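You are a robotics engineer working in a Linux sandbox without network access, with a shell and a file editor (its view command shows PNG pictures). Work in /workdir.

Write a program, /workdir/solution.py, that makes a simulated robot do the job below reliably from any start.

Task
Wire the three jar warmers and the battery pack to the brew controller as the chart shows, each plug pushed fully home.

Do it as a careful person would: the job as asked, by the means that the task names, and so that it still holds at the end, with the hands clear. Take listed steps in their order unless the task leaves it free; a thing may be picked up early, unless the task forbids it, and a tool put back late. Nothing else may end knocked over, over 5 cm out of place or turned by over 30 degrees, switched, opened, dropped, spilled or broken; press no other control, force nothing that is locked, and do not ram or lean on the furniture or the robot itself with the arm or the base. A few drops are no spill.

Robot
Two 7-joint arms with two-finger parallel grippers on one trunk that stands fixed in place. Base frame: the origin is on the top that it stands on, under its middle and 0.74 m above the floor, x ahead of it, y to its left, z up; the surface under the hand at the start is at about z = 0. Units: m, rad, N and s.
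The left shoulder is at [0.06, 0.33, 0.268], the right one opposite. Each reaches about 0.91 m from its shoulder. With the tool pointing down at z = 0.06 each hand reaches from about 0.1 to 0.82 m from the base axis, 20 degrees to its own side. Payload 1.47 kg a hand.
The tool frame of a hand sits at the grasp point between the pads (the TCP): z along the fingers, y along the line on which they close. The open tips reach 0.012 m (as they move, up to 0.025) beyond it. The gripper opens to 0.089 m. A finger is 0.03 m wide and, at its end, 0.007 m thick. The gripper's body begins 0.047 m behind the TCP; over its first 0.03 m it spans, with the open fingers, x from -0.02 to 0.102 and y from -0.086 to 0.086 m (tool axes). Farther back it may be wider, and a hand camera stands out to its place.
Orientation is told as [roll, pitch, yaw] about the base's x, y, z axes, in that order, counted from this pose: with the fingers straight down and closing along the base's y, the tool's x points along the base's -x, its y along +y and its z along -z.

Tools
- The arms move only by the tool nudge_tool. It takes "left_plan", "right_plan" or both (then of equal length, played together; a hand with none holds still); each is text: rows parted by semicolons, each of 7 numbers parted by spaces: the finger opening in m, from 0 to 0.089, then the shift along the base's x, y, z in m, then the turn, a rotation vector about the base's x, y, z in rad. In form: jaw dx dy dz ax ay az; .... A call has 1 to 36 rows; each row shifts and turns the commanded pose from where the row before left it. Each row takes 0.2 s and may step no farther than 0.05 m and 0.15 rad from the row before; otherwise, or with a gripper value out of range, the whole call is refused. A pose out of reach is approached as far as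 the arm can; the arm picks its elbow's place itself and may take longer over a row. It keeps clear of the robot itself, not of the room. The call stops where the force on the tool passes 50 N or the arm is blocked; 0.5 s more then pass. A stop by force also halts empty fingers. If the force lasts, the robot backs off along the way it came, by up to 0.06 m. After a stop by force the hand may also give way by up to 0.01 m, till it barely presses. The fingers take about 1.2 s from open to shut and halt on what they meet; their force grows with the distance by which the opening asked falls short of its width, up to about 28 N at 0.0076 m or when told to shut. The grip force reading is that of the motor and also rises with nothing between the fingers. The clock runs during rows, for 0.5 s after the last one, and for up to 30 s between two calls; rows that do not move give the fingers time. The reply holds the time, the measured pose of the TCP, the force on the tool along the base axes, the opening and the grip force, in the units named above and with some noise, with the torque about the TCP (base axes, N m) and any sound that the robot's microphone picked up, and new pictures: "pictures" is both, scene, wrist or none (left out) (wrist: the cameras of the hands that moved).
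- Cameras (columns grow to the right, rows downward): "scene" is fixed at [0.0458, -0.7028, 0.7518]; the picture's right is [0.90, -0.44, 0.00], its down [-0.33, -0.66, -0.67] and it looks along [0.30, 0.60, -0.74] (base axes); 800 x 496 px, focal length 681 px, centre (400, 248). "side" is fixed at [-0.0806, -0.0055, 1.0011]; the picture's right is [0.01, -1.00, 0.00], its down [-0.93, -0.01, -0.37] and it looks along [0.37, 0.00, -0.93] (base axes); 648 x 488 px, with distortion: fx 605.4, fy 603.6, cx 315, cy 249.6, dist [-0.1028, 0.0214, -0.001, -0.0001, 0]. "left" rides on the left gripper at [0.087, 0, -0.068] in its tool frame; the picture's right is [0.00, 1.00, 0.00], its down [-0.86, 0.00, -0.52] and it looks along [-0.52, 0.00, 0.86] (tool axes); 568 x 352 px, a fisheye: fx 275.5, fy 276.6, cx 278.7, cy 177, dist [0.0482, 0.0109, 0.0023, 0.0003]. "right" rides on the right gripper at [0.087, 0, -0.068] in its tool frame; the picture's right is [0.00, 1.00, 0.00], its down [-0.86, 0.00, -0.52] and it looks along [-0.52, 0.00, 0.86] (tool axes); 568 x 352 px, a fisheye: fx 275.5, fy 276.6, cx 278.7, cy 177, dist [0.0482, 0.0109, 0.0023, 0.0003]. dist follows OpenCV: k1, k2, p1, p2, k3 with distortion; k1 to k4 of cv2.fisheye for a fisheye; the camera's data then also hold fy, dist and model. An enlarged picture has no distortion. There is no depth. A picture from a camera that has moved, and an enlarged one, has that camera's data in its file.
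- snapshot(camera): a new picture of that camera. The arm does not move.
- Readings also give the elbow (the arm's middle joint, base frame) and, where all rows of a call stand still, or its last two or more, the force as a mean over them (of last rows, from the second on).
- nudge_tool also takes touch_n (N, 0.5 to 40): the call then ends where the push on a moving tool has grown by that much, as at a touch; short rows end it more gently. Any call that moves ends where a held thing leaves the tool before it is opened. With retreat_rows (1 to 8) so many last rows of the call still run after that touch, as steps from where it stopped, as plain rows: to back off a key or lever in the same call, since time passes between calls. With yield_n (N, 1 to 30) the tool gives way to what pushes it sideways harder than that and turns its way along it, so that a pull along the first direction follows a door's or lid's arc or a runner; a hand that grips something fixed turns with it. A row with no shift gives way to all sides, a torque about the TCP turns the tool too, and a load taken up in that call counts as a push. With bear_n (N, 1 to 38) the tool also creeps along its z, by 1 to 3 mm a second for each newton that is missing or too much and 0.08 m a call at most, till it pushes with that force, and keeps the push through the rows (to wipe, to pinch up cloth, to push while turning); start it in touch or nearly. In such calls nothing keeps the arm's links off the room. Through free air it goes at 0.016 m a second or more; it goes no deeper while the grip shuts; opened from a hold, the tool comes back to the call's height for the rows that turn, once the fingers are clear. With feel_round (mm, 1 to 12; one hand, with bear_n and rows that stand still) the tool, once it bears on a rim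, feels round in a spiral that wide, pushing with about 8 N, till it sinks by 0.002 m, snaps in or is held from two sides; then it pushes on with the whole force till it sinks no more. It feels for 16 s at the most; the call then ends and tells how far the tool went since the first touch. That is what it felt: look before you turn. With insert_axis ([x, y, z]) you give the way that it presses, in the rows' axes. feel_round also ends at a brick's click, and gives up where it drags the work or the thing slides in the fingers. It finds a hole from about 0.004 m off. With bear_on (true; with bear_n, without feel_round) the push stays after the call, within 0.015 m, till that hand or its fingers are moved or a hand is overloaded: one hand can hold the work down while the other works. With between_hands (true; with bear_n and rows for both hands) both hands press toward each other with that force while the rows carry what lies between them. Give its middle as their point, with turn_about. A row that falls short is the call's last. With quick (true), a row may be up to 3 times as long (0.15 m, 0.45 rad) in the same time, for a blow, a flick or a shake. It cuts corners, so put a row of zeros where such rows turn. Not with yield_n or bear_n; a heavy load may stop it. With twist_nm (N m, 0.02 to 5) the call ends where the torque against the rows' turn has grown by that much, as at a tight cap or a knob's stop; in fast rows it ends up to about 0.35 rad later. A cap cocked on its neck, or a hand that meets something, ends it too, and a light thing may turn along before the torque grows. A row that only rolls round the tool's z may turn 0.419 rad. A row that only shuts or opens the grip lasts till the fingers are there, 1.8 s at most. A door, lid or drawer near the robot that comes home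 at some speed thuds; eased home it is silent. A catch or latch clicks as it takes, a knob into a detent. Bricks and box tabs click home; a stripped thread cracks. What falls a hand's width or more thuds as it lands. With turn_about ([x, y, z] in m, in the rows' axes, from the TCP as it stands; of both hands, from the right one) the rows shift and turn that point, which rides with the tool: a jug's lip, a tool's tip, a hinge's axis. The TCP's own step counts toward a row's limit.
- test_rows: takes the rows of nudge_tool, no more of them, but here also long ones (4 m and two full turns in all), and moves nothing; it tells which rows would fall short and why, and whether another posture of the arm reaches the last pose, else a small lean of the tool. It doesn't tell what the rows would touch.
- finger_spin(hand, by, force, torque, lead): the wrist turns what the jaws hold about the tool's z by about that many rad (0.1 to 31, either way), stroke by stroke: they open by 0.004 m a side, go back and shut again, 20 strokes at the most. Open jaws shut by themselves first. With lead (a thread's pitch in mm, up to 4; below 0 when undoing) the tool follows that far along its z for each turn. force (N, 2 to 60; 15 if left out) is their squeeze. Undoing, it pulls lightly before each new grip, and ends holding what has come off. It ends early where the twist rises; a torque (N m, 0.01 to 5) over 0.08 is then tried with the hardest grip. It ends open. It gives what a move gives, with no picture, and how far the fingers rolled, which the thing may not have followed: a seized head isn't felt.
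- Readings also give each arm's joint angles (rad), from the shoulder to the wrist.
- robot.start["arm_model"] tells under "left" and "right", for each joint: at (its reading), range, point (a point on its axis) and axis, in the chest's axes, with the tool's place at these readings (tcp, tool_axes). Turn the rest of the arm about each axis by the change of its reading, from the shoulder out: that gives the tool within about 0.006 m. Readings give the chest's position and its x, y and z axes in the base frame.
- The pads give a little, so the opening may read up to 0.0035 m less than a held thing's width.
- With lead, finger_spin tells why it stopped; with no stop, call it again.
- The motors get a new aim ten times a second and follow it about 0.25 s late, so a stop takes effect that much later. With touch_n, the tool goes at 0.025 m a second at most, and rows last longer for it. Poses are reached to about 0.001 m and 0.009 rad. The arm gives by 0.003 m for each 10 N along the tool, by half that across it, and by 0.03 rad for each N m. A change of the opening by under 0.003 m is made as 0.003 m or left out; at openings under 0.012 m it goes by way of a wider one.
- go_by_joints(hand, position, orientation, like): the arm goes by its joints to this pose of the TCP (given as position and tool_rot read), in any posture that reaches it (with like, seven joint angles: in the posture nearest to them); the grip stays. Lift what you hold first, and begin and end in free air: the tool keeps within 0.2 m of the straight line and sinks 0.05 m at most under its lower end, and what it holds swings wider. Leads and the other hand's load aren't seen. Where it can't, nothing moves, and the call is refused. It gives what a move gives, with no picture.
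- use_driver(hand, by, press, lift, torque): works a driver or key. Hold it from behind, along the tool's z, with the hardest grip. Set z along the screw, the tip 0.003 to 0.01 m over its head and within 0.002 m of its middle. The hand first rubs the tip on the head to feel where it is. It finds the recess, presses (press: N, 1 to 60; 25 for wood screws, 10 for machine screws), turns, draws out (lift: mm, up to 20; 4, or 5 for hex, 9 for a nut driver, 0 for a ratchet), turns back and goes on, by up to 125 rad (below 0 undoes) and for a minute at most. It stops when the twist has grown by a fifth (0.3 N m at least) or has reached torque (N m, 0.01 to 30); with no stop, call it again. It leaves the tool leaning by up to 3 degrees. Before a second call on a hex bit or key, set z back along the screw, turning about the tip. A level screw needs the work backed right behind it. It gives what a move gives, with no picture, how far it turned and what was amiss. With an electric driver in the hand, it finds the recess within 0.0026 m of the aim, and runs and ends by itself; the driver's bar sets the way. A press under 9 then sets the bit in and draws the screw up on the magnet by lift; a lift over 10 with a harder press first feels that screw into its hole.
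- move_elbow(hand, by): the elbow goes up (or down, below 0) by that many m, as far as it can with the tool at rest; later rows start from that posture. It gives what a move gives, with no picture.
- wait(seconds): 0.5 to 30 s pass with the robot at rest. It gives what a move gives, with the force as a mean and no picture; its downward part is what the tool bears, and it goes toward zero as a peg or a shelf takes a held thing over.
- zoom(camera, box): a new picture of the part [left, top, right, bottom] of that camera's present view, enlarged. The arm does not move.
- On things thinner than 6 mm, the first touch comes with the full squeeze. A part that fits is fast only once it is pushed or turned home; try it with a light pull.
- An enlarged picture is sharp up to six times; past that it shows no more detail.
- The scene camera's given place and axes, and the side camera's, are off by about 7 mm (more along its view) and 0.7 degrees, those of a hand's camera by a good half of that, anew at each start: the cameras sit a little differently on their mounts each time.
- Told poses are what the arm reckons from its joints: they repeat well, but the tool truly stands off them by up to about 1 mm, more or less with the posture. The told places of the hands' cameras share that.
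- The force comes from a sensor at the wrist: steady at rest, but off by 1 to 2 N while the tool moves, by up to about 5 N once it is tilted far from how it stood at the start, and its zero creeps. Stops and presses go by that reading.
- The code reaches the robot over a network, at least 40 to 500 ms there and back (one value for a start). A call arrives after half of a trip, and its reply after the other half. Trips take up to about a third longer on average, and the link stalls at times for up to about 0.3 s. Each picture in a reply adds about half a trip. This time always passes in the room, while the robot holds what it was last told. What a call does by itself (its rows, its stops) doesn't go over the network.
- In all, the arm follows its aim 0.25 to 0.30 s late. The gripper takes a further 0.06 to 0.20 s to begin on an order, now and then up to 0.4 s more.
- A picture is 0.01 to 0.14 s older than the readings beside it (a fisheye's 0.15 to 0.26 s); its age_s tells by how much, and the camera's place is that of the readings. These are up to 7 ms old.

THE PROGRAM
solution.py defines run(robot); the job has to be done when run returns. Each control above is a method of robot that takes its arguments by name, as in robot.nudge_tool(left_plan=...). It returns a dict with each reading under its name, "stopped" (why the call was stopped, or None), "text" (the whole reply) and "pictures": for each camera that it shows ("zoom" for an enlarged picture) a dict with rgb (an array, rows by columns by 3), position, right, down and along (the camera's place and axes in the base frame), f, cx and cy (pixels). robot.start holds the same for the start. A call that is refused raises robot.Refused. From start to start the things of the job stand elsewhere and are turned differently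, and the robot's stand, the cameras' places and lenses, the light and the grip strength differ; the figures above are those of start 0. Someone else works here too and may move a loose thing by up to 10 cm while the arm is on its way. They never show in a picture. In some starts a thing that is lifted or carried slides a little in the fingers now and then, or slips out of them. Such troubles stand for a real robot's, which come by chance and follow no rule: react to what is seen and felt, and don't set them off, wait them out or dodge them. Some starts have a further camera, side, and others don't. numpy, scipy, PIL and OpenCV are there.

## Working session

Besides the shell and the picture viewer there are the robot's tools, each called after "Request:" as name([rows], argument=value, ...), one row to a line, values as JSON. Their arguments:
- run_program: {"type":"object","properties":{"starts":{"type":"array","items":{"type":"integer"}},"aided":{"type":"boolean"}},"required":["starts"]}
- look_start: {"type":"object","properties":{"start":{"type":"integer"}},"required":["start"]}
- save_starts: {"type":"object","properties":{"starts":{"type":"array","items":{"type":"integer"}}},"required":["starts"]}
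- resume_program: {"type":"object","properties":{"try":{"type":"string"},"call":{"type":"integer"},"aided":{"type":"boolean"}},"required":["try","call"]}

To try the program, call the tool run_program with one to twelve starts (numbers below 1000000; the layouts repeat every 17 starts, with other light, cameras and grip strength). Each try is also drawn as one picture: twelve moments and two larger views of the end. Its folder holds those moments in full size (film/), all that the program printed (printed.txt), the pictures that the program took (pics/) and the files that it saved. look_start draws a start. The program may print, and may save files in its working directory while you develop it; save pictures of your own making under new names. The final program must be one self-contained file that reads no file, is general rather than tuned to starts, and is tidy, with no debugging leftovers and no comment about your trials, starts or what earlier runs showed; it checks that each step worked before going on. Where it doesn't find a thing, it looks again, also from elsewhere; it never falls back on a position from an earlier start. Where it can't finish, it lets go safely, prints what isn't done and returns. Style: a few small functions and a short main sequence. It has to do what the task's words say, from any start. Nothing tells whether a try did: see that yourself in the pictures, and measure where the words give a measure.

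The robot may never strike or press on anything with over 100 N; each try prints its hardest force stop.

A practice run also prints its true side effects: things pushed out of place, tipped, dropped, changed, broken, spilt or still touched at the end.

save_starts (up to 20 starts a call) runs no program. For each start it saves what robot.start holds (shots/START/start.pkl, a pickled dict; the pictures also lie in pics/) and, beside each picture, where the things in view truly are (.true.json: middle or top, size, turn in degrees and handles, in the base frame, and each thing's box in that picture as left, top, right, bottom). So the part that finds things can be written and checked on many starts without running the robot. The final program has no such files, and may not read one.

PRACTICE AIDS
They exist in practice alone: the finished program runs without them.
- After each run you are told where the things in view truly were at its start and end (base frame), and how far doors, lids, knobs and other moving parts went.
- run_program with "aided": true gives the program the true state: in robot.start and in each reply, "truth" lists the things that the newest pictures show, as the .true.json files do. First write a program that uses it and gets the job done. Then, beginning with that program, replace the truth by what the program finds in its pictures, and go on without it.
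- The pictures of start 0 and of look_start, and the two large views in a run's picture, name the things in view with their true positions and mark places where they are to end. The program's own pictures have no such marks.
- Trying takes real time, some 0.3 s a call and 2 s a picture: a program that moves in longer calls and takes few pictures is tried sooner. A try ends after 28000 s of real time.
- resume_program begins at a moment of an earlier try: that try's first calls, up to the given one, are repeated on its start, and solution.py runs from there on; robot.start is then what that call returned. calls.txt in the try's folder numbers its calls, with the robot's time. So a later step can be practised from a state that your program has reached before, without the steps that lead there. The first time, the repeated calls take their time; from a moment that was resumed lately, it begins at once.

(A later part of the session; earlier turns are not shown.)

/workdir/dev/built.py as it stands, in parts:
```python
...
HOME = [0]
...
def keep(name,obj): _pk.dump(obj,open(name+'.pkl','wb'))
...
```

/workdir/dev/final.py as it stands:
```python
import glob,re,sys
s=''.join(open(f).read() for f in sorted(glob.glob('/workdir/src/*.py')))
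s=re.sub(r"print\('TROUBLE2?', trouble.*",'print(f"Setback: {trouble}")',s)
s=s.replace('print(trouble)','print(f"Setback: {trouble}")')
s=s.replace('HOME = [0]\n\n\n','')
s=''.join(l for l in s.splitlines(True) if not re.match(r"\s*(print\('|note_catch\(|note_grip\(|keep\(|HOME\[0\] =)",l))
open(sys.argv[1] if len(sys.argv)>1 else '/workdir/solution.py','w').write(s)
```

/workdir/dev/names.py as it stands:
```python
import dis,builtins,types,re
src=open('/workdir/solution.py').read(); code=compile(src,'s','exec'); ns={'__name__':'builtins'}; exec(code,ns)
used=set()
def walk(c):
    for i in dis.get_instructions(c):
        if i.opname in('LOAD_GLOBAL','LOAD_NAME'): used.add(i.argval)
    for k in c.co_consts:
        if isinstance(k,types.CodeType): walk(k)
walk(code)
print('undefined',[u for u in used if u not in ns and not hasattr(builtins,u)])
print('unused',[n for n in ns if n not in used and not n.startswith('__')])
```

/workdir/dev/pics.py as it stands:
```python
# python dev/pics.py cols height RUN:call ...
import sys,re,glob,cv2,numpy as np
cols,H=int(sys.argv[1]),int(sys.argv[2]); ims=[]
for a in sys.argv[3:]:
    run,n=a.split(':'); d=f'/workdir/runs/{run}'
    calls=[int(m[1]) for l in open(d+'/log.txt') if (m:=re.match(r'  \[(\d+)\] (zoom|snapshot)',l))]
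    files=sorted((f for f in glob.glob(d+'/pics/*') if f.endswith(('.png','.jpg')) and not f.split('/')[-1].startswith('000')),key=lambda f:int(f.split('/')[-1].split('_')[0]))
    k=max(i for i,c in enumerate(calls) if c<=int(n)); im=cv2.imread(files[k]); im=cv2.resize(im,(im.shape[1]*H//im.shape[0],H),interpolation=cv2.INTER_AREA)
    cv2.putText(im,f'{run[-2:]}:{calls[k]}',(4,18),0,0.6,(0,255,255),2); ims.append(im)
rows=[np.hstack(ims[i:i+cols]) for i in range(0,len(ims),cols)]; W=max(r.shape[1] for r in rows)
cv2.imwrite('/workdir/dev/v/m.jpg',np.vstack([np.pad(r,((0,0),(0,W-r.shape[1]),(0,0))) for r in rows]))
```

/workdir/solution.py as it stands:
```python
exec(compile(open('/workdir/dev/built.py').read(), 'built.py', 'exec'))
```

Request:
run_program(starts=[175,178,181,165,179,173,174,176,177,180,183,170], aided=true)

```text
start 175: the program ran to its end; ended at 453 s after 214 calls; force stops 0; side effects: none; picture: runs/047_start175/film.png
truly, at the start (base frame, m): red lead middle [0.202, 0.25, 0.003]; red plug middle [0.137, 0.173, 0.007], turned 150.0 degrees; red plug middle [0.172, 0.156, 0.007], turned 153.0 degrees; red lead middle [0.404, -0.379, 0.003]; red plug middle [0.381, -0.281, 0.007], turned -176.0 degrees; red plug middle [0.418, -0.281, 0.007], turned -176.0 degrees; red lead middle [0.388, 0.261, 0.003]; red plug middle [0.367, 0.164, 0.007], turned 180.0 degrees; red plug middle [0.407, 0.164, 0.007], turned 180.0 degrees; blue lead middle [0.463, -0.376, 0.003]; blue plug middle [0.459, -0.277, 0.007], turned 172.0 degrees; blue plug middle [0.498, -0.278, 0.007], turned 170.0 degrees; blue lead middle [0.285, 0.253, 0.003]; blue plug middle [0.273, 0.153, 0.007], turned -176.0 degrees; blue plug middle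 [0.312, 0.155, 0.007], turned -173.0 degrees; blue lead middle [0.459, 0.266, 0.003]
truly, at the end (base frame, m): red lead middle [0.202, 0.25, 0.003]; red plug middle [0.137, 0.173, 0.007], turned 150.0 degrees; red plug middle [0.172, 0.156, 0.007], turned 153.0 degrees; red lead middle [0.404, -0.379, 0.003]; red plug middle [0.381, -0.281, 0.007], turned -176.0 degrees; red plug middle [0.418, -0.281, 0.007], turned -176.0 degrees; red lead middle [0.385, 0.317, 0.004]; red plug middle [0.39, 0.218, 0.009], turned -161.0 degrees; red plug middle [0.422, 0.227, 0.007], turned -172.0 degrees; blue lead middle [0.463, -0.376, 0.003]; blue plug middle [0.459, -0.277, 0.007], turned 172.0 degrees; blue plug middle [0.498, -0.278, 0.007], turned 170.0 degrees; blue lead middle [0.285, 0.253, 0.003]; blue plug middle [0.273, 0.153, 0.007], turned -176.0 degrees; blue plug middle [0.312, 0.155, 0.007], turned -173.0 degrees; blue lead middle [0.459, 0.266, 0.003]

start 178: the program ran to its end; ended at 421 s after 197 calls; force stops 0; side effects: none; picture: runs/047_start178/film.png
truly, at the start (base frame, m): red lead middle [0.274, 0.256, 0.003]; red plug middle [0.232, 0.166, 0.007], turned 167.0 degrees; red plug middle [0.271, 0.157, 0.007], turned 167.0 degrees; red lead middle [0.455, -0.371, 0.003]; red plug middle [0.432, -0.274, 0.007], turned -178.0 degrees; red plug middle [0.472, -0.273, 0.007], turned -178.0 degrees; red lead middle [0.444, 0.283, 0.003]; red plug middle [0.418, 0.187, 0.007], turned 177.0 degrees; red plug middle [0.458, 0.185, 0.007], turned 177.0 degrees; blue lead middle [0.554, -0.389, 0.003]; blue plug middle [0.529, -0.29, 0.007], turned -177.0 degrees; blue plug middle [0.569, -0.288, 0.007], turned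 -177.0 degrees; blue lead middle [0.375, 0.279, 0.003]; blue plug middle [0.342, 0.184, 0.007], turned 172.0 degrees; blue plug middle [0.382, 0.178, 0.007], turned 172.0 degrees; blue lead middle [0.509, 0.266, 0.003]
truly, at the end (base frame, m): red lead middle [0.274, 0.256, 0.003]; red plug middle [0.232, 0.166, 0.007], turned 167.0 degrees; red plug middle [0.271, 0.157, 0.007], turned 167.0 degrees; red lead middle [0.455, -0.371, 0.003]; red plug middle [0.432, -0.274, 0.007], turned -178.0 degrees; red plug middle [0.472, -0.273, 0.007], turned -178.0 degrees; red lead middle [0.444, 0.283, 0.003]; red plug middle [0.418, 0.187, 0.007], turned 177.0 degrees; red plug middle [0.458, 0.185, 0.007], turned 177.0 degrees; blue lead middle [0.554, -0.389, 0.003]; blue plug middle [0.529, -0.29, 0.007], turned -177.0 degrees; blue plug middle [0.569, -0.288, 0.007], turned -177.0 degrees; blue lead middle [0.375, 0.279, 0.003]; blue plug middle [0.342, 0.184, 0.007], turned 172.0 degrees; blue plug middle [0.382, 0.178, 0.007], turned 172.0 degrees; blue lead middle [0.509, 0.266, 0.003]

start 181: the program ran to its end; ended at 420 s after 193 calls; force stops 0; side effects: none; picture: runs/047_start181/film.png
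truly, at the start (base frame, m): red lead middle [0.305, 0.248, 0.014]; red plug middle [0.261, 0.16, 0.007], turned -119.0 degrees; red plug middle [0.291, 0.153, 0.007], turned 84.0 degrees; red lead middle [0.447, -0.401, 0.003]; red plug middle [0.431, -0.302, 0.007], turned 179.0 degrees; red plug middle [0.47, -0.305, 0.007], turned 176.0 degrees; red lead middle [0.439, 0.216, 0.003]; red plug middle [0.418, 0.119, 0.007], turned -180.0 degrees; red plug middle [0.458, 0.119, 0.007], turned 180.0 degrees; blue lead middle [0.522, -0.439, 0.003]; blue plug middle [0.519, -0.337, 0.007], turned 172.0 degrees; blue plug middle [0.554, -0.343, 0.007], turned 173.0 degrees; blue lead middle [0.367, 0.216, 0.003]; blue plug middle [0.347, 0.117, 0.007], turned 180.0 degrees; blue plug middle [0.387, 0.117, 0.007], turned -180.0 degrees; blue lead middle [0.509, 0.216, 0.003]
truly, at the end (base frame, m): red lead middle [0.305, 0.248, 0.014]; red plug middle [0.261, 0.16, 0.007], turned -119.0 degrees; red plug middle [0.291, 0.153, 0.007], turned 84.0 degrees; red lead middle [0.447, -0.401, 0.003]; red plug middle [0.431, -0.302, 0.007], turned 179.0 degrees; red plug middle [0.47, -0.305, 0.007], turned 176.0 degrees; red lead middle [0.439, 0.216, 0.003]; red plug middle [0.418, 0.119, 0.007], turned -180.0 degrees; red plug middle [0.458, 0.119, 0.007], turned 180.0 degrees; blue lead middle [0.522, -0.439, 0.003]; blue plug middle [0.519, -0.337, 0.007], turned 172.0 degrees; blue plug middle [0.554, -0.343, 0.007], turned 173.0 degrees; blue lead middle [0.367, 0.216, 0.003]; blue plug middle [0.347, 0.117, 0.007], turned 180.0 degrees; blue plug middle [0.387, 0.117, 0.007], turned -180.0 degrees; blue lead middle [0.509, 0.216, 0.003]

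start 165: the program ran to its end; ended at 444 s after 191 calls; force stops 0; side effects: none; picture: runs/047_start165/film.png
truly, at the start (base frame, m): red lead middle [0.214, 0.222, 0.003]; red plug middle [0.243, 0.127, 0.007], turned -151.0 degrees; red plug middle [0.278, 0.146, 0.007], turned -152.0 degrees; red lead middle [0.448, -0.378, 0.003]; red plug middle [0.43, -0.28, 0.007], turned 179.0 degrees; red plug middle [0.47, -0.281, 0.007], turned 179.0 degrees; red lead middle [0.444, 0.266, 0.003]; red plug middle [0.417, 0.17, 0.007], turned 176.0 degrees; red plug middle [0.457, 0.167, 0.007], turned 176.0 degrees; blue lead middle [0.546, -0.394, 0.003]; blue plug middle [0.519, -0.296, 0.007], turned -175.0 degrees; blue plug middle [0.558, -0.293, 0.007], turned -175.0 degrees; blue lead middle [0.334, 0.256, 0.003]; blue plug middle [0.318, 0.156, 0.007], turned -178.0 degrees; blue plug middle [0.358, 0.158, 0.007], turned -178.0 degrees; blue lead middle [0.509, 0.266, 0.003]
truly, at the end (base frame, m): red lead middle [0.214, 0.222, 0.003]; red plug middle [0.243, 0.127, 0.007], turned -151.0 degrees; red plug middle [0.278, 0.146, 0.007], turned -152.0 degrees; red lead middle [0.448, -0.378, 0.003]; red plug middle [0.43, -0.28, 0.007], turned 179.0 degrees; red plug middle [0.47, -0.281, 0.007], turned 179.0 degrees; red lead middle [0.444, 0.266, 0.003]; red plug middle [0.417, 0.17, 0.007], turned 176.0 degrees; red plug middle [0.457, 0.167, 0.007], turned 176.0 degrees; blue lead middle [0.546, -0.394, 0.003]; blue plug middle [0.519, -0.296, 0.007], turned -175.0 degrees; blue plug middle [0.558, -0.293, 0.007], turned -175.0 degrees; blue lead middle [0.334, 0.256, 0.003]; blue plug middle [0.318, 0.156, 0.007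], turned -178.0 degrees; blue plug middle [0.358, 0.158, 0.007], turned -178.0 degrees; blue lead middle [0.509, 0.266, 0.003]

start 179: the program ran to its end; ended at 440 s after 189 calls; force stops 0; side effects: none; picture: runs/047_start179/film.png
truly, at the start (base frame, m): red lead middle [0.104, 0.169, 0.003]; red plug middle [0.052, 0.084, 0.007], turned 161.0 degrees; red plug middle [0.09, 0.07, 0.007], turned 161.0 degrees; red lead middle [0.351, -0.366, 0.003]; red plug middle [0.331, -0.269, 0.007], turned -180.0 degrees; red plug middle [0.371, -0.269, 0.007], turned -180.0 degrees; red lead middle [0.343, 0.263, 0.003]; red plug middle [0.317, 0.167, 0.007], turned 177.0 degrees; red plug middle [0.356, 0.164, 0.007], turned 176.0 degrees; blue lead middle [0.423, -0.366, 0.003]; blue plug middle [0.403, -0.266, 0.007], turned -180.0 degrees; blue plug middle [0.443, -0.266, 0.007], turned -180.0 degrees; blue lead middle [0.193, 0.247, 0.003]; blue plug middle [0.21, 0.147, 0.007], turned -159.0 degrees; blue plug middle [0.247, 0.161, 0.007], turned -159.0 degrees; blue lead middle [0.428, 0.263, 0.003]
truly, at the end (base frame, m): red lead middle [0.104, 0.169, 0.003]; red plug middle [0.052, 0.084, 0.007], turned 161.0 degrees; red plug middle [0.09, 0.07, 0.007], turned 161.0 degrees; red lead middle [0.351, -0.366, 0.003]; red plug middle [0.331, -0.269, 0.007], turned -180.0 degrees; red plug middle [0.371, -0.269, 0.007], turned -180.0 degrees; red lead middle [0.343, 0.263, 0.003]; red plug middle [0.317, 0.167, 0.007], turned 177.0 degrees; red plug middle [0.356, 0.164, 0.007], turned 176.0 degrees; blue lead middle [0.423, -0.366, 0.003]; blue plug middle [0.403, -0.266, 0.007], turned -180.0 degrees; blue plug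 middle [0.443, -0.266, 0.007], turned -180.0 degrees; blue lead middle [0.193, 0.247, 0.003]; blue plug middle [0.21, 0.147, 0.007], turned -159.0 degrees; blue plug middle [0.247, 0.161, 0.007], turned -159.0 degrees; blue lead middle [0.428, 0.263, 0.003]

start 173: the program ran to its end; ended at 453 s after 213 calls; force stops 0; side effects: none; picture: runs/047_start173/film.png
truly, at the start (base frame, m): red lead middle [0.08, 0.17, 0.003]; red plug middle [0.098, 0.072, 0.007], turned -158.0 degrees; red plug middle [0.135, 0.087, 0.007], turned -158.0 degrees; red lead middle [0.351, -0.366, 0.003]; red plug middle [0.331, -0.269, 0.007], turned -180.0 degrees; red plug middle [0.371, -0.269, 0.007], turned -180.0 degrees; red lead middle [0.34, 0.276, 0.003]; red plug middle [0.318, 0.179, 0.007], turned 179.0 degrees; red plug middle [0.358, 0.179, 0.007], turned 179.0 degrees; blue lead middle [0.49, -0.386, 0.003]; blue plug middle [0.423, -0.309, 0.007], turned -151.0 degrees; blue plug middle [0.458, -0.289, 0.007], turned -151.0 degrees; blue lead middle [0.25, 0.298, 0.003]; blue plug middle [0.242, 0.197, 0.007], turned -173.0 degrees; blue plug middle [0.282, 0.202, 0.007], turned -173.0 degrees; blue lead middle [0.409, 0.266, 0.003]
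truly, at the end (base frame, m): red lead middle [0.08, 0.17, 0.003]; red plug middle [0.098, 0.072, 0.007], turned -158.0 degrees; red plug middle [0.135, 0.087, 0.007], turned -158.0 degrees; red lead middle [0.351, -0.366, 0.003]; red plug middle [0.331, -0.269, 0.007], turned -180.0 degrees; red plug middle [0.371, -0.269, 0.007], turned -180.0 degrees; red lead middle [0.329, 0.321, 0.004]; red plug middle [0.334, 0.222, 0.009], turned -162.0 degrees; red plug middle [0.365, 0.232, 0.007], turned -173.0 degrees; blue lead middle [0.49, -0.386, 0.003]; blue plug middle [0.423, -0.309, 0.007], turned -151.0 degrees; blue plug middle [0.458, -0.289, 0.007], turned -151.0 degrees; blue lead middle [0.25, 0.298, 0.003]; blue plug middle [0.242, 0.197, 0.007], turned -173.0 degrees; blue plug middle [0.282, 0.202, 0.007], turned -173.0 degrees; blue lead middle [0.409, 0.266, 0.003]

start 174: the program ran to its end; ended at 469 s after 187 calls; force stops 0; side effects: none; picture: runs/047_start174/film.png
truly, at the start (base frame, m): red lead middle [0.116, 0.128, 0.003]; red plug middle [0.079, 0.036, 0.007], turned 171.0 degrees; red plug middle [0.119, 0.029, 0.007], turned 170.0 degrees; red lead middle [0.351, -0.366, 0.003]; red plug middle [0.331, -0.269, 0.007], turned -180.0 degrees; red plug middle [0.371, -0.269, 0.007], turned -180.0 degrees; red lead middle [0.338, 0.266, 0.003]; red plug middle [0.318, 0.169, 0.007], turned -180.0 degrees; red plug middle [0.358, 0.169, 0.007], turned 180.0 degrees; blue lead middle [0.45, -0.393, 0.003]; blue plug middle [0.411, -0.299, 0.007], turned -169.0 degrees; blue plug middle [0.451, -0.291, 0.007], turned -169.0 degrees; blue lead middle [0.229, 0.245, 0.003]; blue plug middle [0.197, 0.148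, 0.007], turned 173.0 degrees; blue plug middle [0.237, 0.143, 0.007], turned 173.0 degrees; blue lead middle [0.404, 0.271, 0.003]
truly, at the end (base frame, m): red lead middle [0.116, 0.128, 0.003]; red plug middle [0.079, 0.036, 0.007], turned 171.0 degrees; red plug middle [0.119, 0.029, 0.007], turned 170.0 degrees; red lead middle [0.351, -0.366, 0.003]; red plug middle [0.331, -0.269, 0.007], turned -180.0 degrees; red plug middle [0.371, -0.269, 0.007], turned -180.0 degrees; red lead middle [0.338, 0.266, 0.003]; red plug middle [0.318, 0.169, 0.007], turned -180.0 degrees; red plug middle [0.358, 0.169, 0.007], turned 180.0 degrees; blue lead middle [0.45, -0.393, 0.003]; blue plug middle [0.411, -0.299, 0.007], turned -169.0 degrees; blue plug middle [0.451, -0.291, 0.007], turned -169.0 degrees; blue lead middle [0.229, 0.245, 0.003]; blue plug middle [0.197, 0.148, 0.007], turned 173.0 degrees; blue plug middle [0.237, 0.143, 0.007], turned 173.0 degrees; blue lead middle [0.404, 0.271, 0.003]

start 176: the program ran to its end; ended at 426 s after 188 calls; force stops 0; side effects: none; picture: runs/047_start176/film.png
truly, at the start (base frame, m): red lead middle [0.201, 0.271, 0.003]; red plug middle [0.177, 0.174, 0.007], turned 178.0 degrees; red plug middle [0.217, 0.173, 0.007], turned 178.0 degrees; red lead middle [0.401, -0.316, 0.003]; red plug middle [0.381, -0.219, 0.007], turned -180.0 degrees; red plug middle [0.421, -0.219, 0.007], turned -180.0 degrees; red lead middle [0.388, 0.316, 0.003]; red plug middle [0.368, 0.219, 0.007], turned -180.0 degrees; red plug middle [0.408, 0.219, 0.007], turned 180.0 degrees; blue lead middle [0.479, -0.344, 0.003]; blue plug middle [0.478, -0.242, 0.007], turned 169.0 degrees;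 blue plug middle [0.518, -0.249, 0.007], turned 169.0 degrees; blue lead middle [0.291, 0.343, 0.003]; blue plug middle [0.281, 0.242, 0.007], turned -175.0 degrees; blue plug middle [0.32, 0.246, 0.007], turned -175.0 degrees; blue lead middle [0.459, 0.316, 0.003]
truly, at the end (base frame, m): red lead middle [0.201, 0.271, 0.003]; red plug middle [0.177, 0.174, 0.007], turned 178.0 degrees; red plug middle [0.217, 0.173, 0.007], turned 178.0 degrees; red lead middle [0.401, -0.316, 0.003]; red plug middle [0.381, -0.219, 0.007], turned -180.0 degrees; red plug middle [0.421, -0.219, 0.007], turned -180.0 degrees; red lead middle [0.388, 0.316, 0.003]; red plug middle [0.368, 0.219, 0.007], turned -180.0 degrees; red plug middle [0.408, 0.219, 0.007], turned 180.0 degrees; blue lead middle [0.479, -0.344, 0.003]; blue plug middle [0.478, -0.242, 0.007], turned 169.0 degrees; blue plug middle [0.518, -0.249, 0.007], turned 169.0 degrees; blue lead middle [0.291, 0.343, 0.003]; blue plug middle [0.281, 0.242, 0.007], turned -175.0 degrees; blue plug middle [0.32, 0.246, 0.007], turned -175.0 degrees; blue lead middle [0.459, 0.316, 0.003]

start 177: the program ran to its end; ended at 461 s after 188 calls; force stops 0; side effects: none; picture: runs/047_start177/film.png
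truly, at the start (base frame, m): red lead middle [0.167, 0.127, 0.004]; red plug middle [0.099, 0.056, 0.007], turned 146.0 degrees; red plug middle [0.132, 0.033, 0.007], turned 146.0 degrees; red lead middle [0.351, -0.366, 0.003]; red plug middle [0.331, -0.269, 0.007], turned -180.0 degrees; red plug middle [0.371, -0.269, 0.007], turned -180.0 degrees; red lead middle [0.337, 0.255, 0.003]; red plug middle [0.318, 0.157, 0.007], turned -179.0 degrees; red plug middle [0.358, 0.158, 0.007], turned -179.0 degrees; blue lead middle [0.451, -0.389, 0.003]; blue plug middle [0.427, -0.29, 0.007], turned -178.0 degrees; blue plug middle [0.467, -0.288, 0.007], turned -178.0 degrees; blue lead middle [0.201, 0.244, 0.003]; blue plug middle [0.178, 0.146, 0.007], turned 178.0 degrees; blue plug middle [0.218, 0.144, 0.007], turned 178.0 degrees; blue lead middle [0.409, 0.266, 0.003]
truly, at the end (base frame, m): red lead middle [0.167, 0.127, 0.004]; red plug middle [0.099, 0.056, 0.007], turned 146.0 degrees; red plug middle [0.132, 0.033, 0.007], turned 146.0 degrees; red lead middle [0.351, -0.366, 0.003]; red plug middle [0.331, -0.269, 0.007], turned -180.0 degrees; red plug middle [0.371, -0.269, 0.007], turned -180.0 degrees; red lead middle [0.337, 0.255, 0.003]; red plug middle [0.318, 0.157, 0.007], turned -179.0 degrees; red plug middle [0.358, 0.158, 0.007], turned -179.0 degrees; blue lead middle [0.451, -0.389, 0.003]; blue plug middle [0.427, -0.29, 0.007], turned -178.0 degrees; blue plug middle [0.467, -0.288, 0.007], turned -178.0 degrees; blue lead middle [0.201, 0.244, 0.003]; blue plug middle [0.178, 0.146, 0.007], turned 178.0 degrees; blue plug middle [0.218, 0.144, 0.007], turned 178.0 degrees; blue lead middle [0.409, 0.266, 0.003]

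start 180: the program ran to its end; ended at 476 s after 206 calls; force stops 0; side effects: none; picture: runs/047_start180/film.png
truly, at the start (base frame, m): red lead middle [0.168, 0.178, 0.003]; red plug middle [0.151, 0.08, 0.007], turned -178.0 degrees; red plug middle [0.191, 0.081, 0.007], turned -178.0 degrees; red lead middle [0.4, -0.366, 0.003]; red plug middle [0.381, -0.269, 0.007], turned -180.0 degrees; red plug middle [0.421, -0.269, 0.007], turned 180.0 degrees; red lead middle [0.389, 0.266, 0.003]; red plug middle [0.368, 0.169, 0.007], turned -180.0 degrees; red plug middle [0.408, 0.169, 0.007], turned 180.0 degrees; blue lead middle [0.476, -0.389, 0.003]; blue plug middle [0.46, -0.288, 0.007], turned 178.0 degrees; blue plug middle [0.5, -0.289, 0.007], turned 178.0 degrees; blue lead middle [0.256, 0.254, 0.003]; blue plug middle [0.208, 0.164, 0.007], turned 163.0 degrees; blue plug middle [0.246, 0.153, 0.007], turned 163.0 degrees; blue lead middle [0.459, 0.266, 0.003]
truly, at the end (base frame, m): red lead middle [0.168, 0.178, 0.003]; red plug middle [0.151, 0.08, 0.007], turned -178.0 degrees; red plug middle [0.191, 0.081, 0.007], turned -178.0 degrees; red lead middle [0.4, -0.366, 0.003]; red plug middle [0.381, -0.269, 0.007], turned -180.0 degrees; red plug middle [0.421, -0.269, 0.007], turned 180.0 degrees; red lead middle [0.389, 0.266, 0.003]; red plug middle [0.368, 0.169, 0.007], turned -180.0 degrees; red plug middle [0.408, 0.169, 0.007], turned 180.0 degrees; blue lead middle [0.476, -0.389, 0.003]; blue plug middle [0.46, -0.288, 0.007], turned 178.0 degrees; blue plug middle [0.5, -0.289, 0.007], turned 178.0 degrees; blue lead middle [0.256, 0.254, 0.003]; blue plug middle [0.208, 0.164, 0.007], turned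 163.0 degrees; blue plug middle [0.246, 0.153, 0.007], turned 163.0 degrees; blue lead middle [0.459, 0.266, 0.003]

start 183: the program ran to its end; ended at 422 s after 193 calls; force stops 0; side effects: none; picture: runs/047_start183/film.png
truly, at the start (base frame, m): red lead middle [0.255, 0.254, 0.003]; red plug middle [0.268, 0.155, 0.007], turned -161.0 degrees; red plug middle [0.306, 0.168, 0.007], turned -161.0 degrees; red lead middle [0.45, -0.366, 0.003]; red plug middle [0.431, -0.269, 0.007], turned -180.0 degrees; red plug middle [0.471, -0.269, 0.007], turned 180.0 degrees; red lead middle [0.439, 0.266, 0.003]; red plug middle [0.418, 0.169, 0.007], turned -180.0 degrees; red plug middle [0.458, 0.169, 0.007], turned 180.0 degrees; blue lead middle [0.516, -0.381, 0.003]; blue plug middle [0.503, -0.28, 0.007], turned 176.0 degrees; blue plug middle [0.543, -0.283, 0.007], turned 176.0 degrees; blue lead middle [0.367, 0.266, 0.003]; blue plug middle [0.347, 0.167, 0.007], turned -180.0 degrees; blue plug middle [0.387, 0.167, 0.007], turned 180.0 degrees; blue lead middle [0.509, 0.266, 0.003]
truly, at the end (base frame, m): red lead middle [0.255, 0.254, 0.003]; red plug middle [0.268, 0.155, 0.007], turned -161.0 degrees; red plug middle [0.306, 0.168, 0.007], turned -161.0 degrees; red lead middle [0.45, -0.366, 0.003]; red plug middle [0.431, -0.269, 0.007], turned -180.0 degrees; red plug middle [0.471, -0.269, 0.007], turned 180.0 degrees; red lead middle [0.439, 0.266, 0.003]; red plug middle [0.418, 0.169, 0.007], turned -180.0 degrees; red plug middle [0.458, 0.169, 0.007], turned 180.0 degrees; blue lead middle [0.516, -0.381, 0.003]; blue plug middle [0.503, -0.28, 0.007], turned 176.0 degrees; blue plug middle [0.543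, -0.283, 0.007], turned 176.0 degrees; blue lead middle [0.367, 0.266, 0.003]; blue plug middle [0.347, 0.167, 0.007], turned -180.0 degrees; blue plug middle [0.387, 0.167, 0.007], turned 180.0 degrees; blue lead middle [0.509, 0.266, 0.003]

start 170: the program ran to its end; ended at 466 s after 208 calls; force stops 0; side effects: none; picture: runs/047_start170/film.png
truly, at the start (base frame, m): red lead middle [0.148, 0.146, 0.003]; red plug middle [0.13, 0.048, 0.007], turned -178.0 degrees; red plug middle [0.17, 0.049, 0.007], turned -178.0 degrees; red lead middle [0.4, -0.366, 0.003]; red plug middle [0.381, -0.269, 0.007], turned -180.0 degrees; red plug middle [0.421, -0.269, 0.007], turned 180.0 degrees; red lead middle [0.386, 0.287, 0.003]; red plug middle [0.369, 0.189, 0.007], turned -178.0 degrees; red plug middle [0.409, 0.191, 0.007], turned -178.0 degrees; blue lead middle [0.473, -0.367, 0.003]; blue plug middle [0.453, -0.267, 0.007], turned -180.0 degrees; blue plug middle [0.493, -0.267, 0.007], turned 180.0 degrees; blue lead middle [0.287, 0.239, 0.003]; blue plug middle [0.262, 0.141, 0.007], turned 177.0 degrees; blue plug middle [0.302, 0.139, 0.007], turned 177.0 degrees; blue lead middle [0.457, 0.285, 0.003]
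truly, at the end (base frame, m): red lead middle [0.148, 0.146, 0.003]; red plug middle [0.13, 0.048, 0.007], turned -178.0 degrees; red plug middle [0.17, 0.049, 0.007], turned -178.0 degrees; red lead middle [0.4, -0.366, 0.003]; red plug middle [0.381, -0.269, 0.007], turned -180.0 degrees; red plug middle [0.421, -0.269, 0.007], turned 180.0 degrees; red lead middle [0.386, 0.287, 0.003]; red plug middle [0.369, 0.189, 0.007], turned -178.0 degrees; red plug middle [0.409, 0.191, 0.007], turned -178.0 degrees; blue lead middle [0.473, -0.367, 0.003]; blue plug middle [0.453, -0.267, 0.007], turned -180.0 degrees; blue plug middle [0.493, -0.267, 0.007], turned 180.0 degrees; blue lead middle [0.287, 0.239, 0.003]; blue plug middle [0.262, 0.141, 0.007], turned 177.0 degrees; blue plug middle [0.302, 0.139, 0.007], turned 177.0 degrees; blue lead middle [0.457, 0.285, 0.003]
```

```bash
cd /workdir; python dev/final.py >/dev/null; for d in runs/047_start*; do echo "== $d"; grep -E "^(WIRE|TROUBLE|STUCK|GRIP (hover|shift|pressed|jammed)|  gap|  high|  level|LAID|POWER|Traceback|The )|pop|thud" $d/log.txt | sed -E 's/ truth None//; s/width [0-9.]+//' | cut -c1-170; done
```

```text
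== runs/047_start165
WIRE power lead [('left', 0, 0), ('right', -180, 0)] picker right call 38
GRIP hover left white call 129  ('front-socket', [0.1, -0.7, 20.9])
  high [-0.0263  0.0001  0.0017]
  level [-0.0162 -0.      0.0016]
  gap -0.12570060175199488 True True
GRIP pressed left white call 153  ('front-socket', [0.2, 0.5, 1.5])
GRIP hover right white call 165  ('front-socket', [0.4, -0.2, 21.2])
  level [-0.0255  0.      0.0004]
  gap 0.011432416260948042 True True
GRIP pressed right white call 184  ('front-socket', [-0.3, 1.2, 0.4])
The power lead is in at both ends.
POWER DONE 444.3 []
== runs/047_start170
WIRE power lead [('left', 0, 0), ('right', -180, 0)] picker right call 38
GRIP hover left white call 145  ('front-socket', [0.7, -0.2, 20.9])
  high [-0.0266 -0.0008  0.0017]
  level [-0.0158 -0.0005  0.0016]
  gap -0.23291384968344986 True True
GRIP pressed left white call 171  ('front-socket', [-1.3, -1.1, 1.4])
GRIP hover right white call 183  ('front-socket', [0.3, -0.1, 20.7])
  level [-0.0271  0.0002 -0.0013]
  gap -0.06502536128119574 True True
GRIP pressed right white call 201  ('front-socket', [-3.8, -0.1, -1.3])
The power lead is in at both ends.
POWER DONE 466.3 []
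== runs/047_start173
WIRE power lead [('left', 0, 0), ('right', -180, 0)] picker right call 38
GRIP hover left white call 130  ('front-socket', [0.1, 0.3, 20.6])
  level [-0.0266  0.0003  0.0006]
  gap -0.07403444050883834 True True
GRIP pressed left white call 153  ('front-socket', [1.4, -1.0, 0.6])
GRIP hover right white call 165  ('front-socket', [-0.1, -0.1, 20.9])
  level [-0.0272 -0.0001 -0.0016]
  gap 0.06263197459781267 True True
GRIP pressed right white call 181  ('front-socket', [1.0, -1.6, -1.5])
The power lead is in at both ends.
POWER DONE 403.0 []
LAID left red call 212 [(array([34., -2.]), np.False_), (array([  6., -12.]), np.False_)] truth [[-0.0, 1.0, 9.0], [31.0, 11.0, 7.0]]
== runs/047_start174
WIRE power lead [('left', 0, 0), ('right', -180, 0)] picker right call 38
GRIP hover left white call 130  ('front-socket', [-0.0, -0.1, 21.1])
  level [-0.0273 -0.0006 -0.0011]
  gap -0.06036028490848111 True True
GRIP pressed left white call 152  ('front-socket', [1.0, 1.1, -1.2])
GRIP hover right white call 164  ('front-socket', [0.2, 0.5, 20.3])
  level [-0.0263  0.0002 -0.0011]
  gap 0.46639865662356783 True True
GRIP pressed right white call 180  ('front-socket', [-0.1, 1.2, -0.7])
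The power lead is in at both ends.
POWER DONE 469.1 []
== runs/047_start175
WIRE power lead [('left', -1, 0), ('right', -181, 0)] picker right call 38
GRIP hover left white call 130  ('front-socket', [0.1, 0.6, 20.9])
  level [-0.0265  0.0005 -0.0005]
  gap -0.2385581104868903 True True
GRIP pressed left white call 152  ('front-socket', [1.7, 0.4, -0.8])
GRIP hover right white call 164  ('front-socket', [-0.4, -0.1, 21.2])
  level [-0.0264  0.0009 -0.0014]
  gap 0.2869852099623496 True True
GRIP pressed right white call 182  ('front-socket', [1.5, 0.9, -1.1])
The power lead is in at both ends.
POWER DONE 404.5 []
LAID left red call 213 [(array([35., -4.]), np.True_), (array([  5., -13.]), np.True_)] truth [[-1.0, 0.0, 9.0], [31.0, 9.0, 7.0]]
== runs/047_start176
WIRE power lead [('left', 0, 0), ('right', -180, 0)] picker right call 38
GRIP hover left white call 131  ('front-socket', [0.1, -0.6, 21.0])
  level [-0.0274 -0.0006  0.0001]
  gap -0.0729954747484482 True True
GRIP pressed left white call 154  ('front-socket', [0.2, -0.7, -0.0])
GRIP hover right white call 166  ('front-socket', [0.0, -0.3, 21.1])
  level [-0.0267  0.0002 -0.0015]
  gap -0.28723555711740456 True True
GRIP pressed right white call 181  ('front-socket', [-0.7, -0.1, -1.8])
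The power lead is in at both ends.
POWER DONE 425.7 []
== runs/047_start177
WIRE power lead [('left', 1, 0), ('right', -179, 0)] picker right call 38
GRIP hover left white call 130  ('front-socket', [-0.4, 0.1, 21.1])
  level [-0.0276 -0.0013 -0.0004]
  gap -0.13325388866193555 True True
GRIP pressed left white call 154  ('front-socket', [-0.1, -0.1, -0.6])
GRIP hover right white call 166  ('front-socket', [0.7, -0.1, 21.0])
  level [-0.0263 -0.0006 -0.0021]
  gap 0.06502536128120961 True True
GRIP pressed right white call 181  ('front-socket', [-1.1, 0.0, -2.1])
The power lead is in at both ends.
POWER DONE 461.1 []
== runs/047_start178
WIRE power lead [('left', 0, 0), ('right', -180, 0)] picker right call 38
GRIP hover left white call 131  ('front-socket', [-0.4, 0.1, 21.5])
  level [-0.0266  0.0001 -0.001 ]
  gap -0.33483568088026744 True True
GRIP pressed left white call 156  ('front-socket', [0.8, 0.3, -1.3])
GRIP hover right white call 168  ('front-socket', [-0.4, 0.2, 20.9])
  level [-0.0269  0.0009 -0.0012]
  gap 0.23888315192508586 True True
GRIP pressed right white call 190  ('front-socket', [0.3, 0.1, -1.0])
The power lead is in at both ends.
POWER DONE 420.7 []
== runs/047_start179
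WIRE power lead [('left', 0, 0), ('right', -180, 0)] picker right call 38
GRIP hover left white call 131  ('front-socket', [0.6, -0.2, 21.1])
  level [-0.0271 -0.0003  0.0005]
  gap -0.2470581099205324 True True
GRIP pressed left white call 154  ('front-socket', [-1.1, 0.9, 0.2])
GRIP hover right white call 166  ('front-socket', [0.1, 0.2, 20.7])
  level [-0.0265  0.0001 -0.0002]
  gap 0.2719234226837425 True True
GRIP pressed right white call 182  ('front-socket', [-0.8, 1.5, 0.1])
The power lead is in at both ends.
POWER DONE 439.6 []
== runs/047_start180
WIRE power lead [('left', 0, 0), ('right', -180, 0)] picker right call 38
GRIP hover left white call 130  ('front-socket', [0.4, 0.6, 20.6])
  high [-0.0269  0.0004  0.0012]
  level [-0.0167  0.0001  0.0011]
  gap -0.0516571614688488 True True
GRIP pressed left white call 155  ('front-socket', [1.6, -0.0, 1.1])
GRIP hover right white call 167  ('front-socket', [0.3, 0.6, 20.5])
  level [-0.026   0.0005 -0.0007]
  gap 1.4524606052485345 False True
GRIP shift right white call 188  ('front-socket', [-1.9, 1.4, 0.8])
  gap -0.6474370530904633 True True
GRIP pressed right white call 199  ('front-socket', [-2.8, 1.3, -1.3])
The power lead is in at both ends.
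POWER DONE 476.1 []
== runs/047_start181
WIRE power lead [('left', 0, 0), ('right', -180, 0)] picker right call 38
GRIP hover left white call 129  ('front-socket', [-0.5, 0.2, 20.5])
  level [-0.0199  0.0133  0.0002]
  gap -0.24754211390193986 True True
GRIP pressed left white call 155  ('front-socket', [0.8, 0.4, -0.0])
GRIP hover right white call 167  ('front-socket', [-0.3, -0.3, 21.8])
  level [-0.0265 -0.0004 -0.    ]
  gap -0.027129665531484826 True True
GRIP pressed right white call 186  ('front-socket', [-1.2, 1.5, -0.0])
The power lead is in at both ends.
POWER DONE 420.3 []
== runs/047_start183
WIRE power lead [('left', 0, 0), ('right', -180, 0)] picker right call 38
GRIP hover left white call 130  ('front-socket', [0.3, 0.2, 21.0])
  level [-0.0273 -0.0002 -0.0015]
  gap -0.3011248519199719 True True
GRIP pressed left white call 154  ('front-socket', [0.1, -0.4, -1.8])
GRIP hover right white call 166  ('front-socket', [0.3, -0.4, 20.8])
  level [-0.0255 -0.0005 -0.0012]
  gap -0.12300372283172156 True True
GRIP pressed right white call 186  ('front-socket', [0.8, -0.7, -1.4])
The power lead is in at both ends.
POWER DONE 421.6 []
```

```bash
cd /workdir; cd dev; python pics.py 4 380 047_start173:212 047_start175:213 047_start180:188 047_start180:199 047_start174:180 047_start175:182 047_start178:190 047_start170:201; grep -E "^(CATCH|ANGLES|GRIP caught|PICK)" ../runs/047_start176/log.txt ../runs/047_start170/log.txt | cut -c1-220
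```

```text
../runs/047_start176/log.txt:PICK right white [ 0.3461 -0.2371  0.0305] [-0.      0.4499 -1.4379] 0.301 0.066 False [-1.0005 -1.3934 -0.0053]
../runs/047_start176/log.txt:CATCH left white call 54 fit 0.89 front [0.3212 0.0068 0.2355] way [ 0.0532  0.0529 -0.9972] truth None
../runs/047_start176/log.txt:ANGLES [ 0.0693 -0.7857  0.0238]
../runs/047_start176/log.txt:GRIP caught left white call 58 width 0.0168 truth None 
../runs/047_start176/log.txt:CATCH right white call 80 fit 0.88 front [ 0.3675 -0.0168  0.2545] way [ 0.291  -0.1835 -0.939 ] truth None
../runs/047_start176/log.txt:ANGLES [ 0.3035 -1.0256 -1.2667]
../runs/047_start176/log.txt:GRIP caught right white call 85 width 0.0168 truth None 
../runs/047_start176/log.txt:CATCH left white call 107 fit 0.84 front [0.3636 0.0117 0.2528] way [ 0.4697  0.0654 -0.8804] truth None
../runs/047_start176/log.txt:ANGLES [-0.6866 -0.8101  1.7984]
../runs/047_start176/log.txt:CATCH left white call 122 fit 0.83 front [ 0.3546 -0.0307  0.2512] way [ 0.3237 -0.321  -0.8901] truth None
../runs/047_start176/log.txt:ANGLES [-0.6485 -0.7621  0.949 ]
../runs/047_start176/log.txt:GRIP caught left white call 127 width 0.0168 truth None 
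../runs/047_start170/log.txt:PICK right white [ 0.3469 -0.3174  0.0305] [-0.      0.45   -1.7077] 0.288 0.081 False [-0.5145 -1.41   -0.0055]
../runs/047_start170/log.txt:CATCH left white call 54 fit 0.89 front [0.3204 0.0054 0.2359] way [ 0.0616  0.0318 -0.9976] truth None
../runs/047_start170/log.txt:ANGLES [ 0.0485 -0.7898 -0.072 ]
../runs/047_start170/log.txt:GRIP caught left white call 58 width 0.0167 truth None 
../runs/047_start170/log.txt:CATCH right white call 80 fit 0.90 front [ 0.3672 -0.0166  0.2578] way [ 0.214  -0.2188 -0.952 ] truth None
../runs/047_start170/log.txt:ANGLES [ 0.243  -0.9998 -1.4221]
../runs/047_start170/log.txt:CATCH right white call 95 fit 0.89 front [0.36   0.029  0.2574] way [ 0.2907  0.0463 -0.9557] truth None
../runs/047_start170/log.txt:ANGLES [ 0.2411 -0.9852 -0.4913]
../runs/047_start170/log.txt:GRIP caught right white call 99 width 0.0172 truth None 
../runs/047_start170/log.txt:CATCH left white call 121 fit 0.88 front [0.3639 0.0111 0.2563] way [ 0.4749  0.106  -0.8737] truth None
../runs/047_start170/log.txt:ANGLES [-0.7029 -0.7865  1.9318]
../runs/047_start170/log.txt:CATCH left white call 136 fit 0.79 front [ 0.3559 -0.0322  0.2553] way [ 0.3631 -0.2978 -0.8829] truth None
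../runs/047_start170/log.txt:ANGLES [-0.68   -0.819   0.9524]
../runs/047_start170/log.txt:GRIP caught left white call 141 width 0.0172 truth None 
```

View /workdir/dev/v/m.jpg

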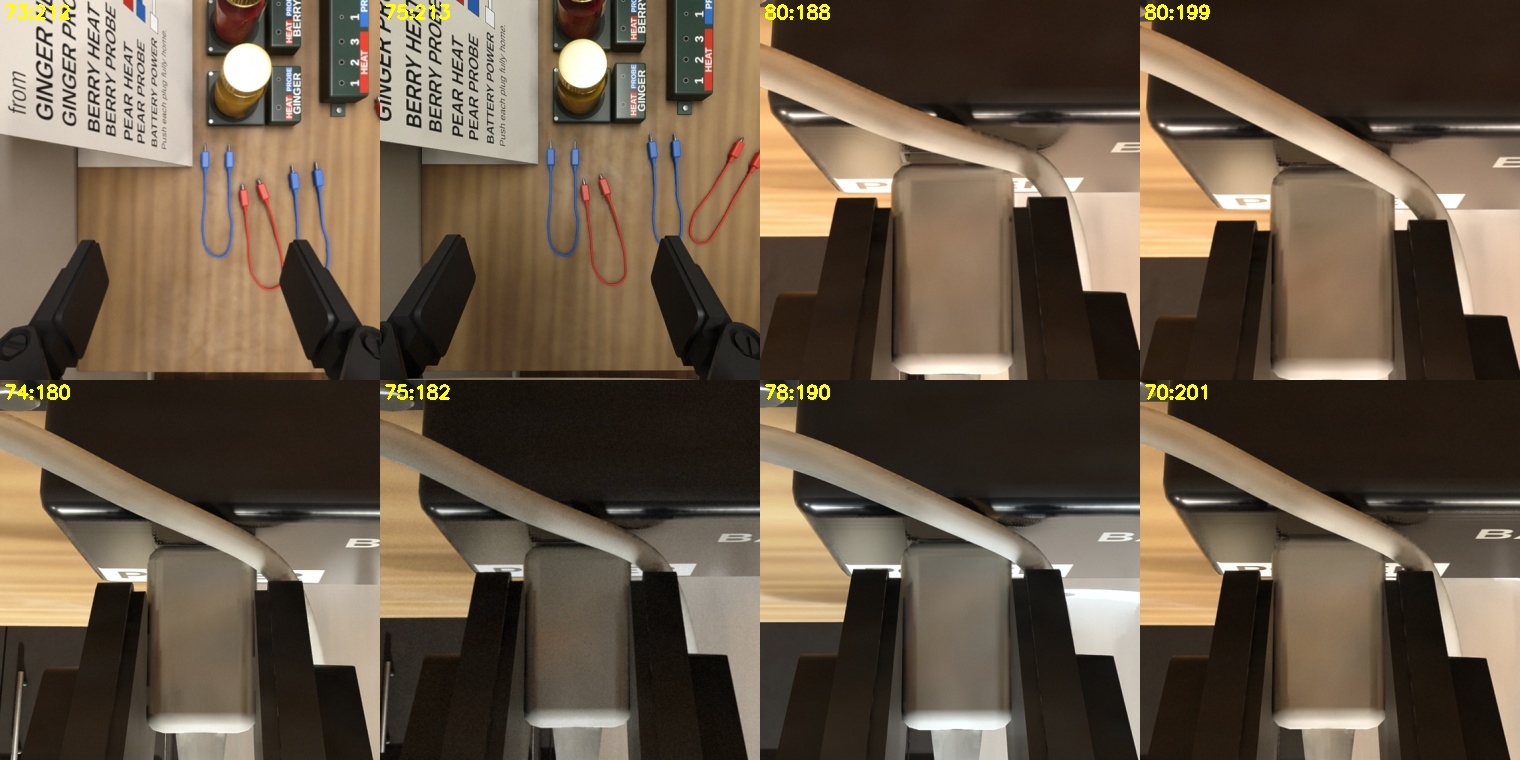

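```bash
cd /workdir; python dev/final.py; python dev/names.py; grep -c "HOME\|note_\|keep(" solution.py; python -m py_compile solution.py && cp solution.py old/final_15b.py; wc -l solution.py; sed -n '/^def shift_grip/,/^def unplug/p' solution.py
```

```text
undefined []
unused ['run']
0
1444 solution.py
def shift_grip(hand):
    """Take hold of a plug that stands in its socket a little higher up, which lifts the fingertips off any cord."""
    held = hand.held
    hand.release(0.006)
    hand.go(hand.position + UP * 0.003, seconds=0.6, touch_n=20)
    hand.grip(Plug(held.colour, held.along(0.003), held.axes))


def seat(hand, zero, level, limit, snapped, may_shift):
    """Push a plug home from a device's level; returns whether it has snapped in and stays, and the gap under it."""
    snapped = push(hand, zero, limit, snapped)
    stays, gap = ease(hand, zero), tip(hand)[2] + PIN[hand.held.colour] - level
    if may_shift and 0.0005 < gap < 0.003:
        shift_grip(hand)
        return seat(hand, zero, level, limit, snapped, False)
    return snapped and stays, gap


def press_home(room, step):
    """Bring a held plug to its socket, feel it in and push it home; after a miss it comes in another way."""
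    hand, caught, pin, ways = step.hand, step.hand.held, PIN[step.hand.held.colour], routes(room, step)
    hole, beside, angles = step.socket.copy(), step.socket + ways[0][0], over_socket(step, 0)[1]
    carry(step, ways[0][0])
    for attempt in range(6):
        hand.go(*tip_at(hand, np.append(beside[:2], tip(hand)[2]), angles), seconds=1)
        zero = hand.load
        hole[2] = feel_level(hand, step.socket, ways[0][0], angles)
        if hole[2] < beside[2] - 0.005:                       # the plug sits too deep in the fingers
            break
        snapped = find_hole(hand, hole, ways[attempt % len(ways)], angles, min(6 + 2 * attempt, 12))
        depth = hole[2] - tip(hand)[2]
        if depth > pin - 0.0005 and not snapped:              # the pin has gone over the back edge
            hole -= heading(room.devices[0].facing) * 0.008
        elif depth > 0.0015:
            may_shift = hand.held is caught and caught.colour == "white"
            fast, gap = seat(hand, zero, hole[2], 30 if attempt < 4 else 37, snapped, may_shift)
            if fast and gap < 0.0008 + 0.0002 * attempt:
                return hand.held, hand.position, hand.angles
            hole, angles[1] = tip(hand), hand.angles[1]
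            if not fast and (depth < 0.003 or gap > 0.0035):  # too high up for a caught cord: the plug may be held askew
                angles[1] = (-0.1, 0.1, 0)[attempt % 3] - LEAN
        hand.go(hand.position + UP * (pin + 0.015), seconds=2, touch_n=40)
    move([(each, each.position + UP * 0.12, None, None) for each in room.hands if each.held], touch_n=10)
    hand.held = None
    room.jams += 1
    raise (Trouble if room.jams < 8 else Stuck)("a plug would not go home")


def unplug(hand, held, position, angles):
```

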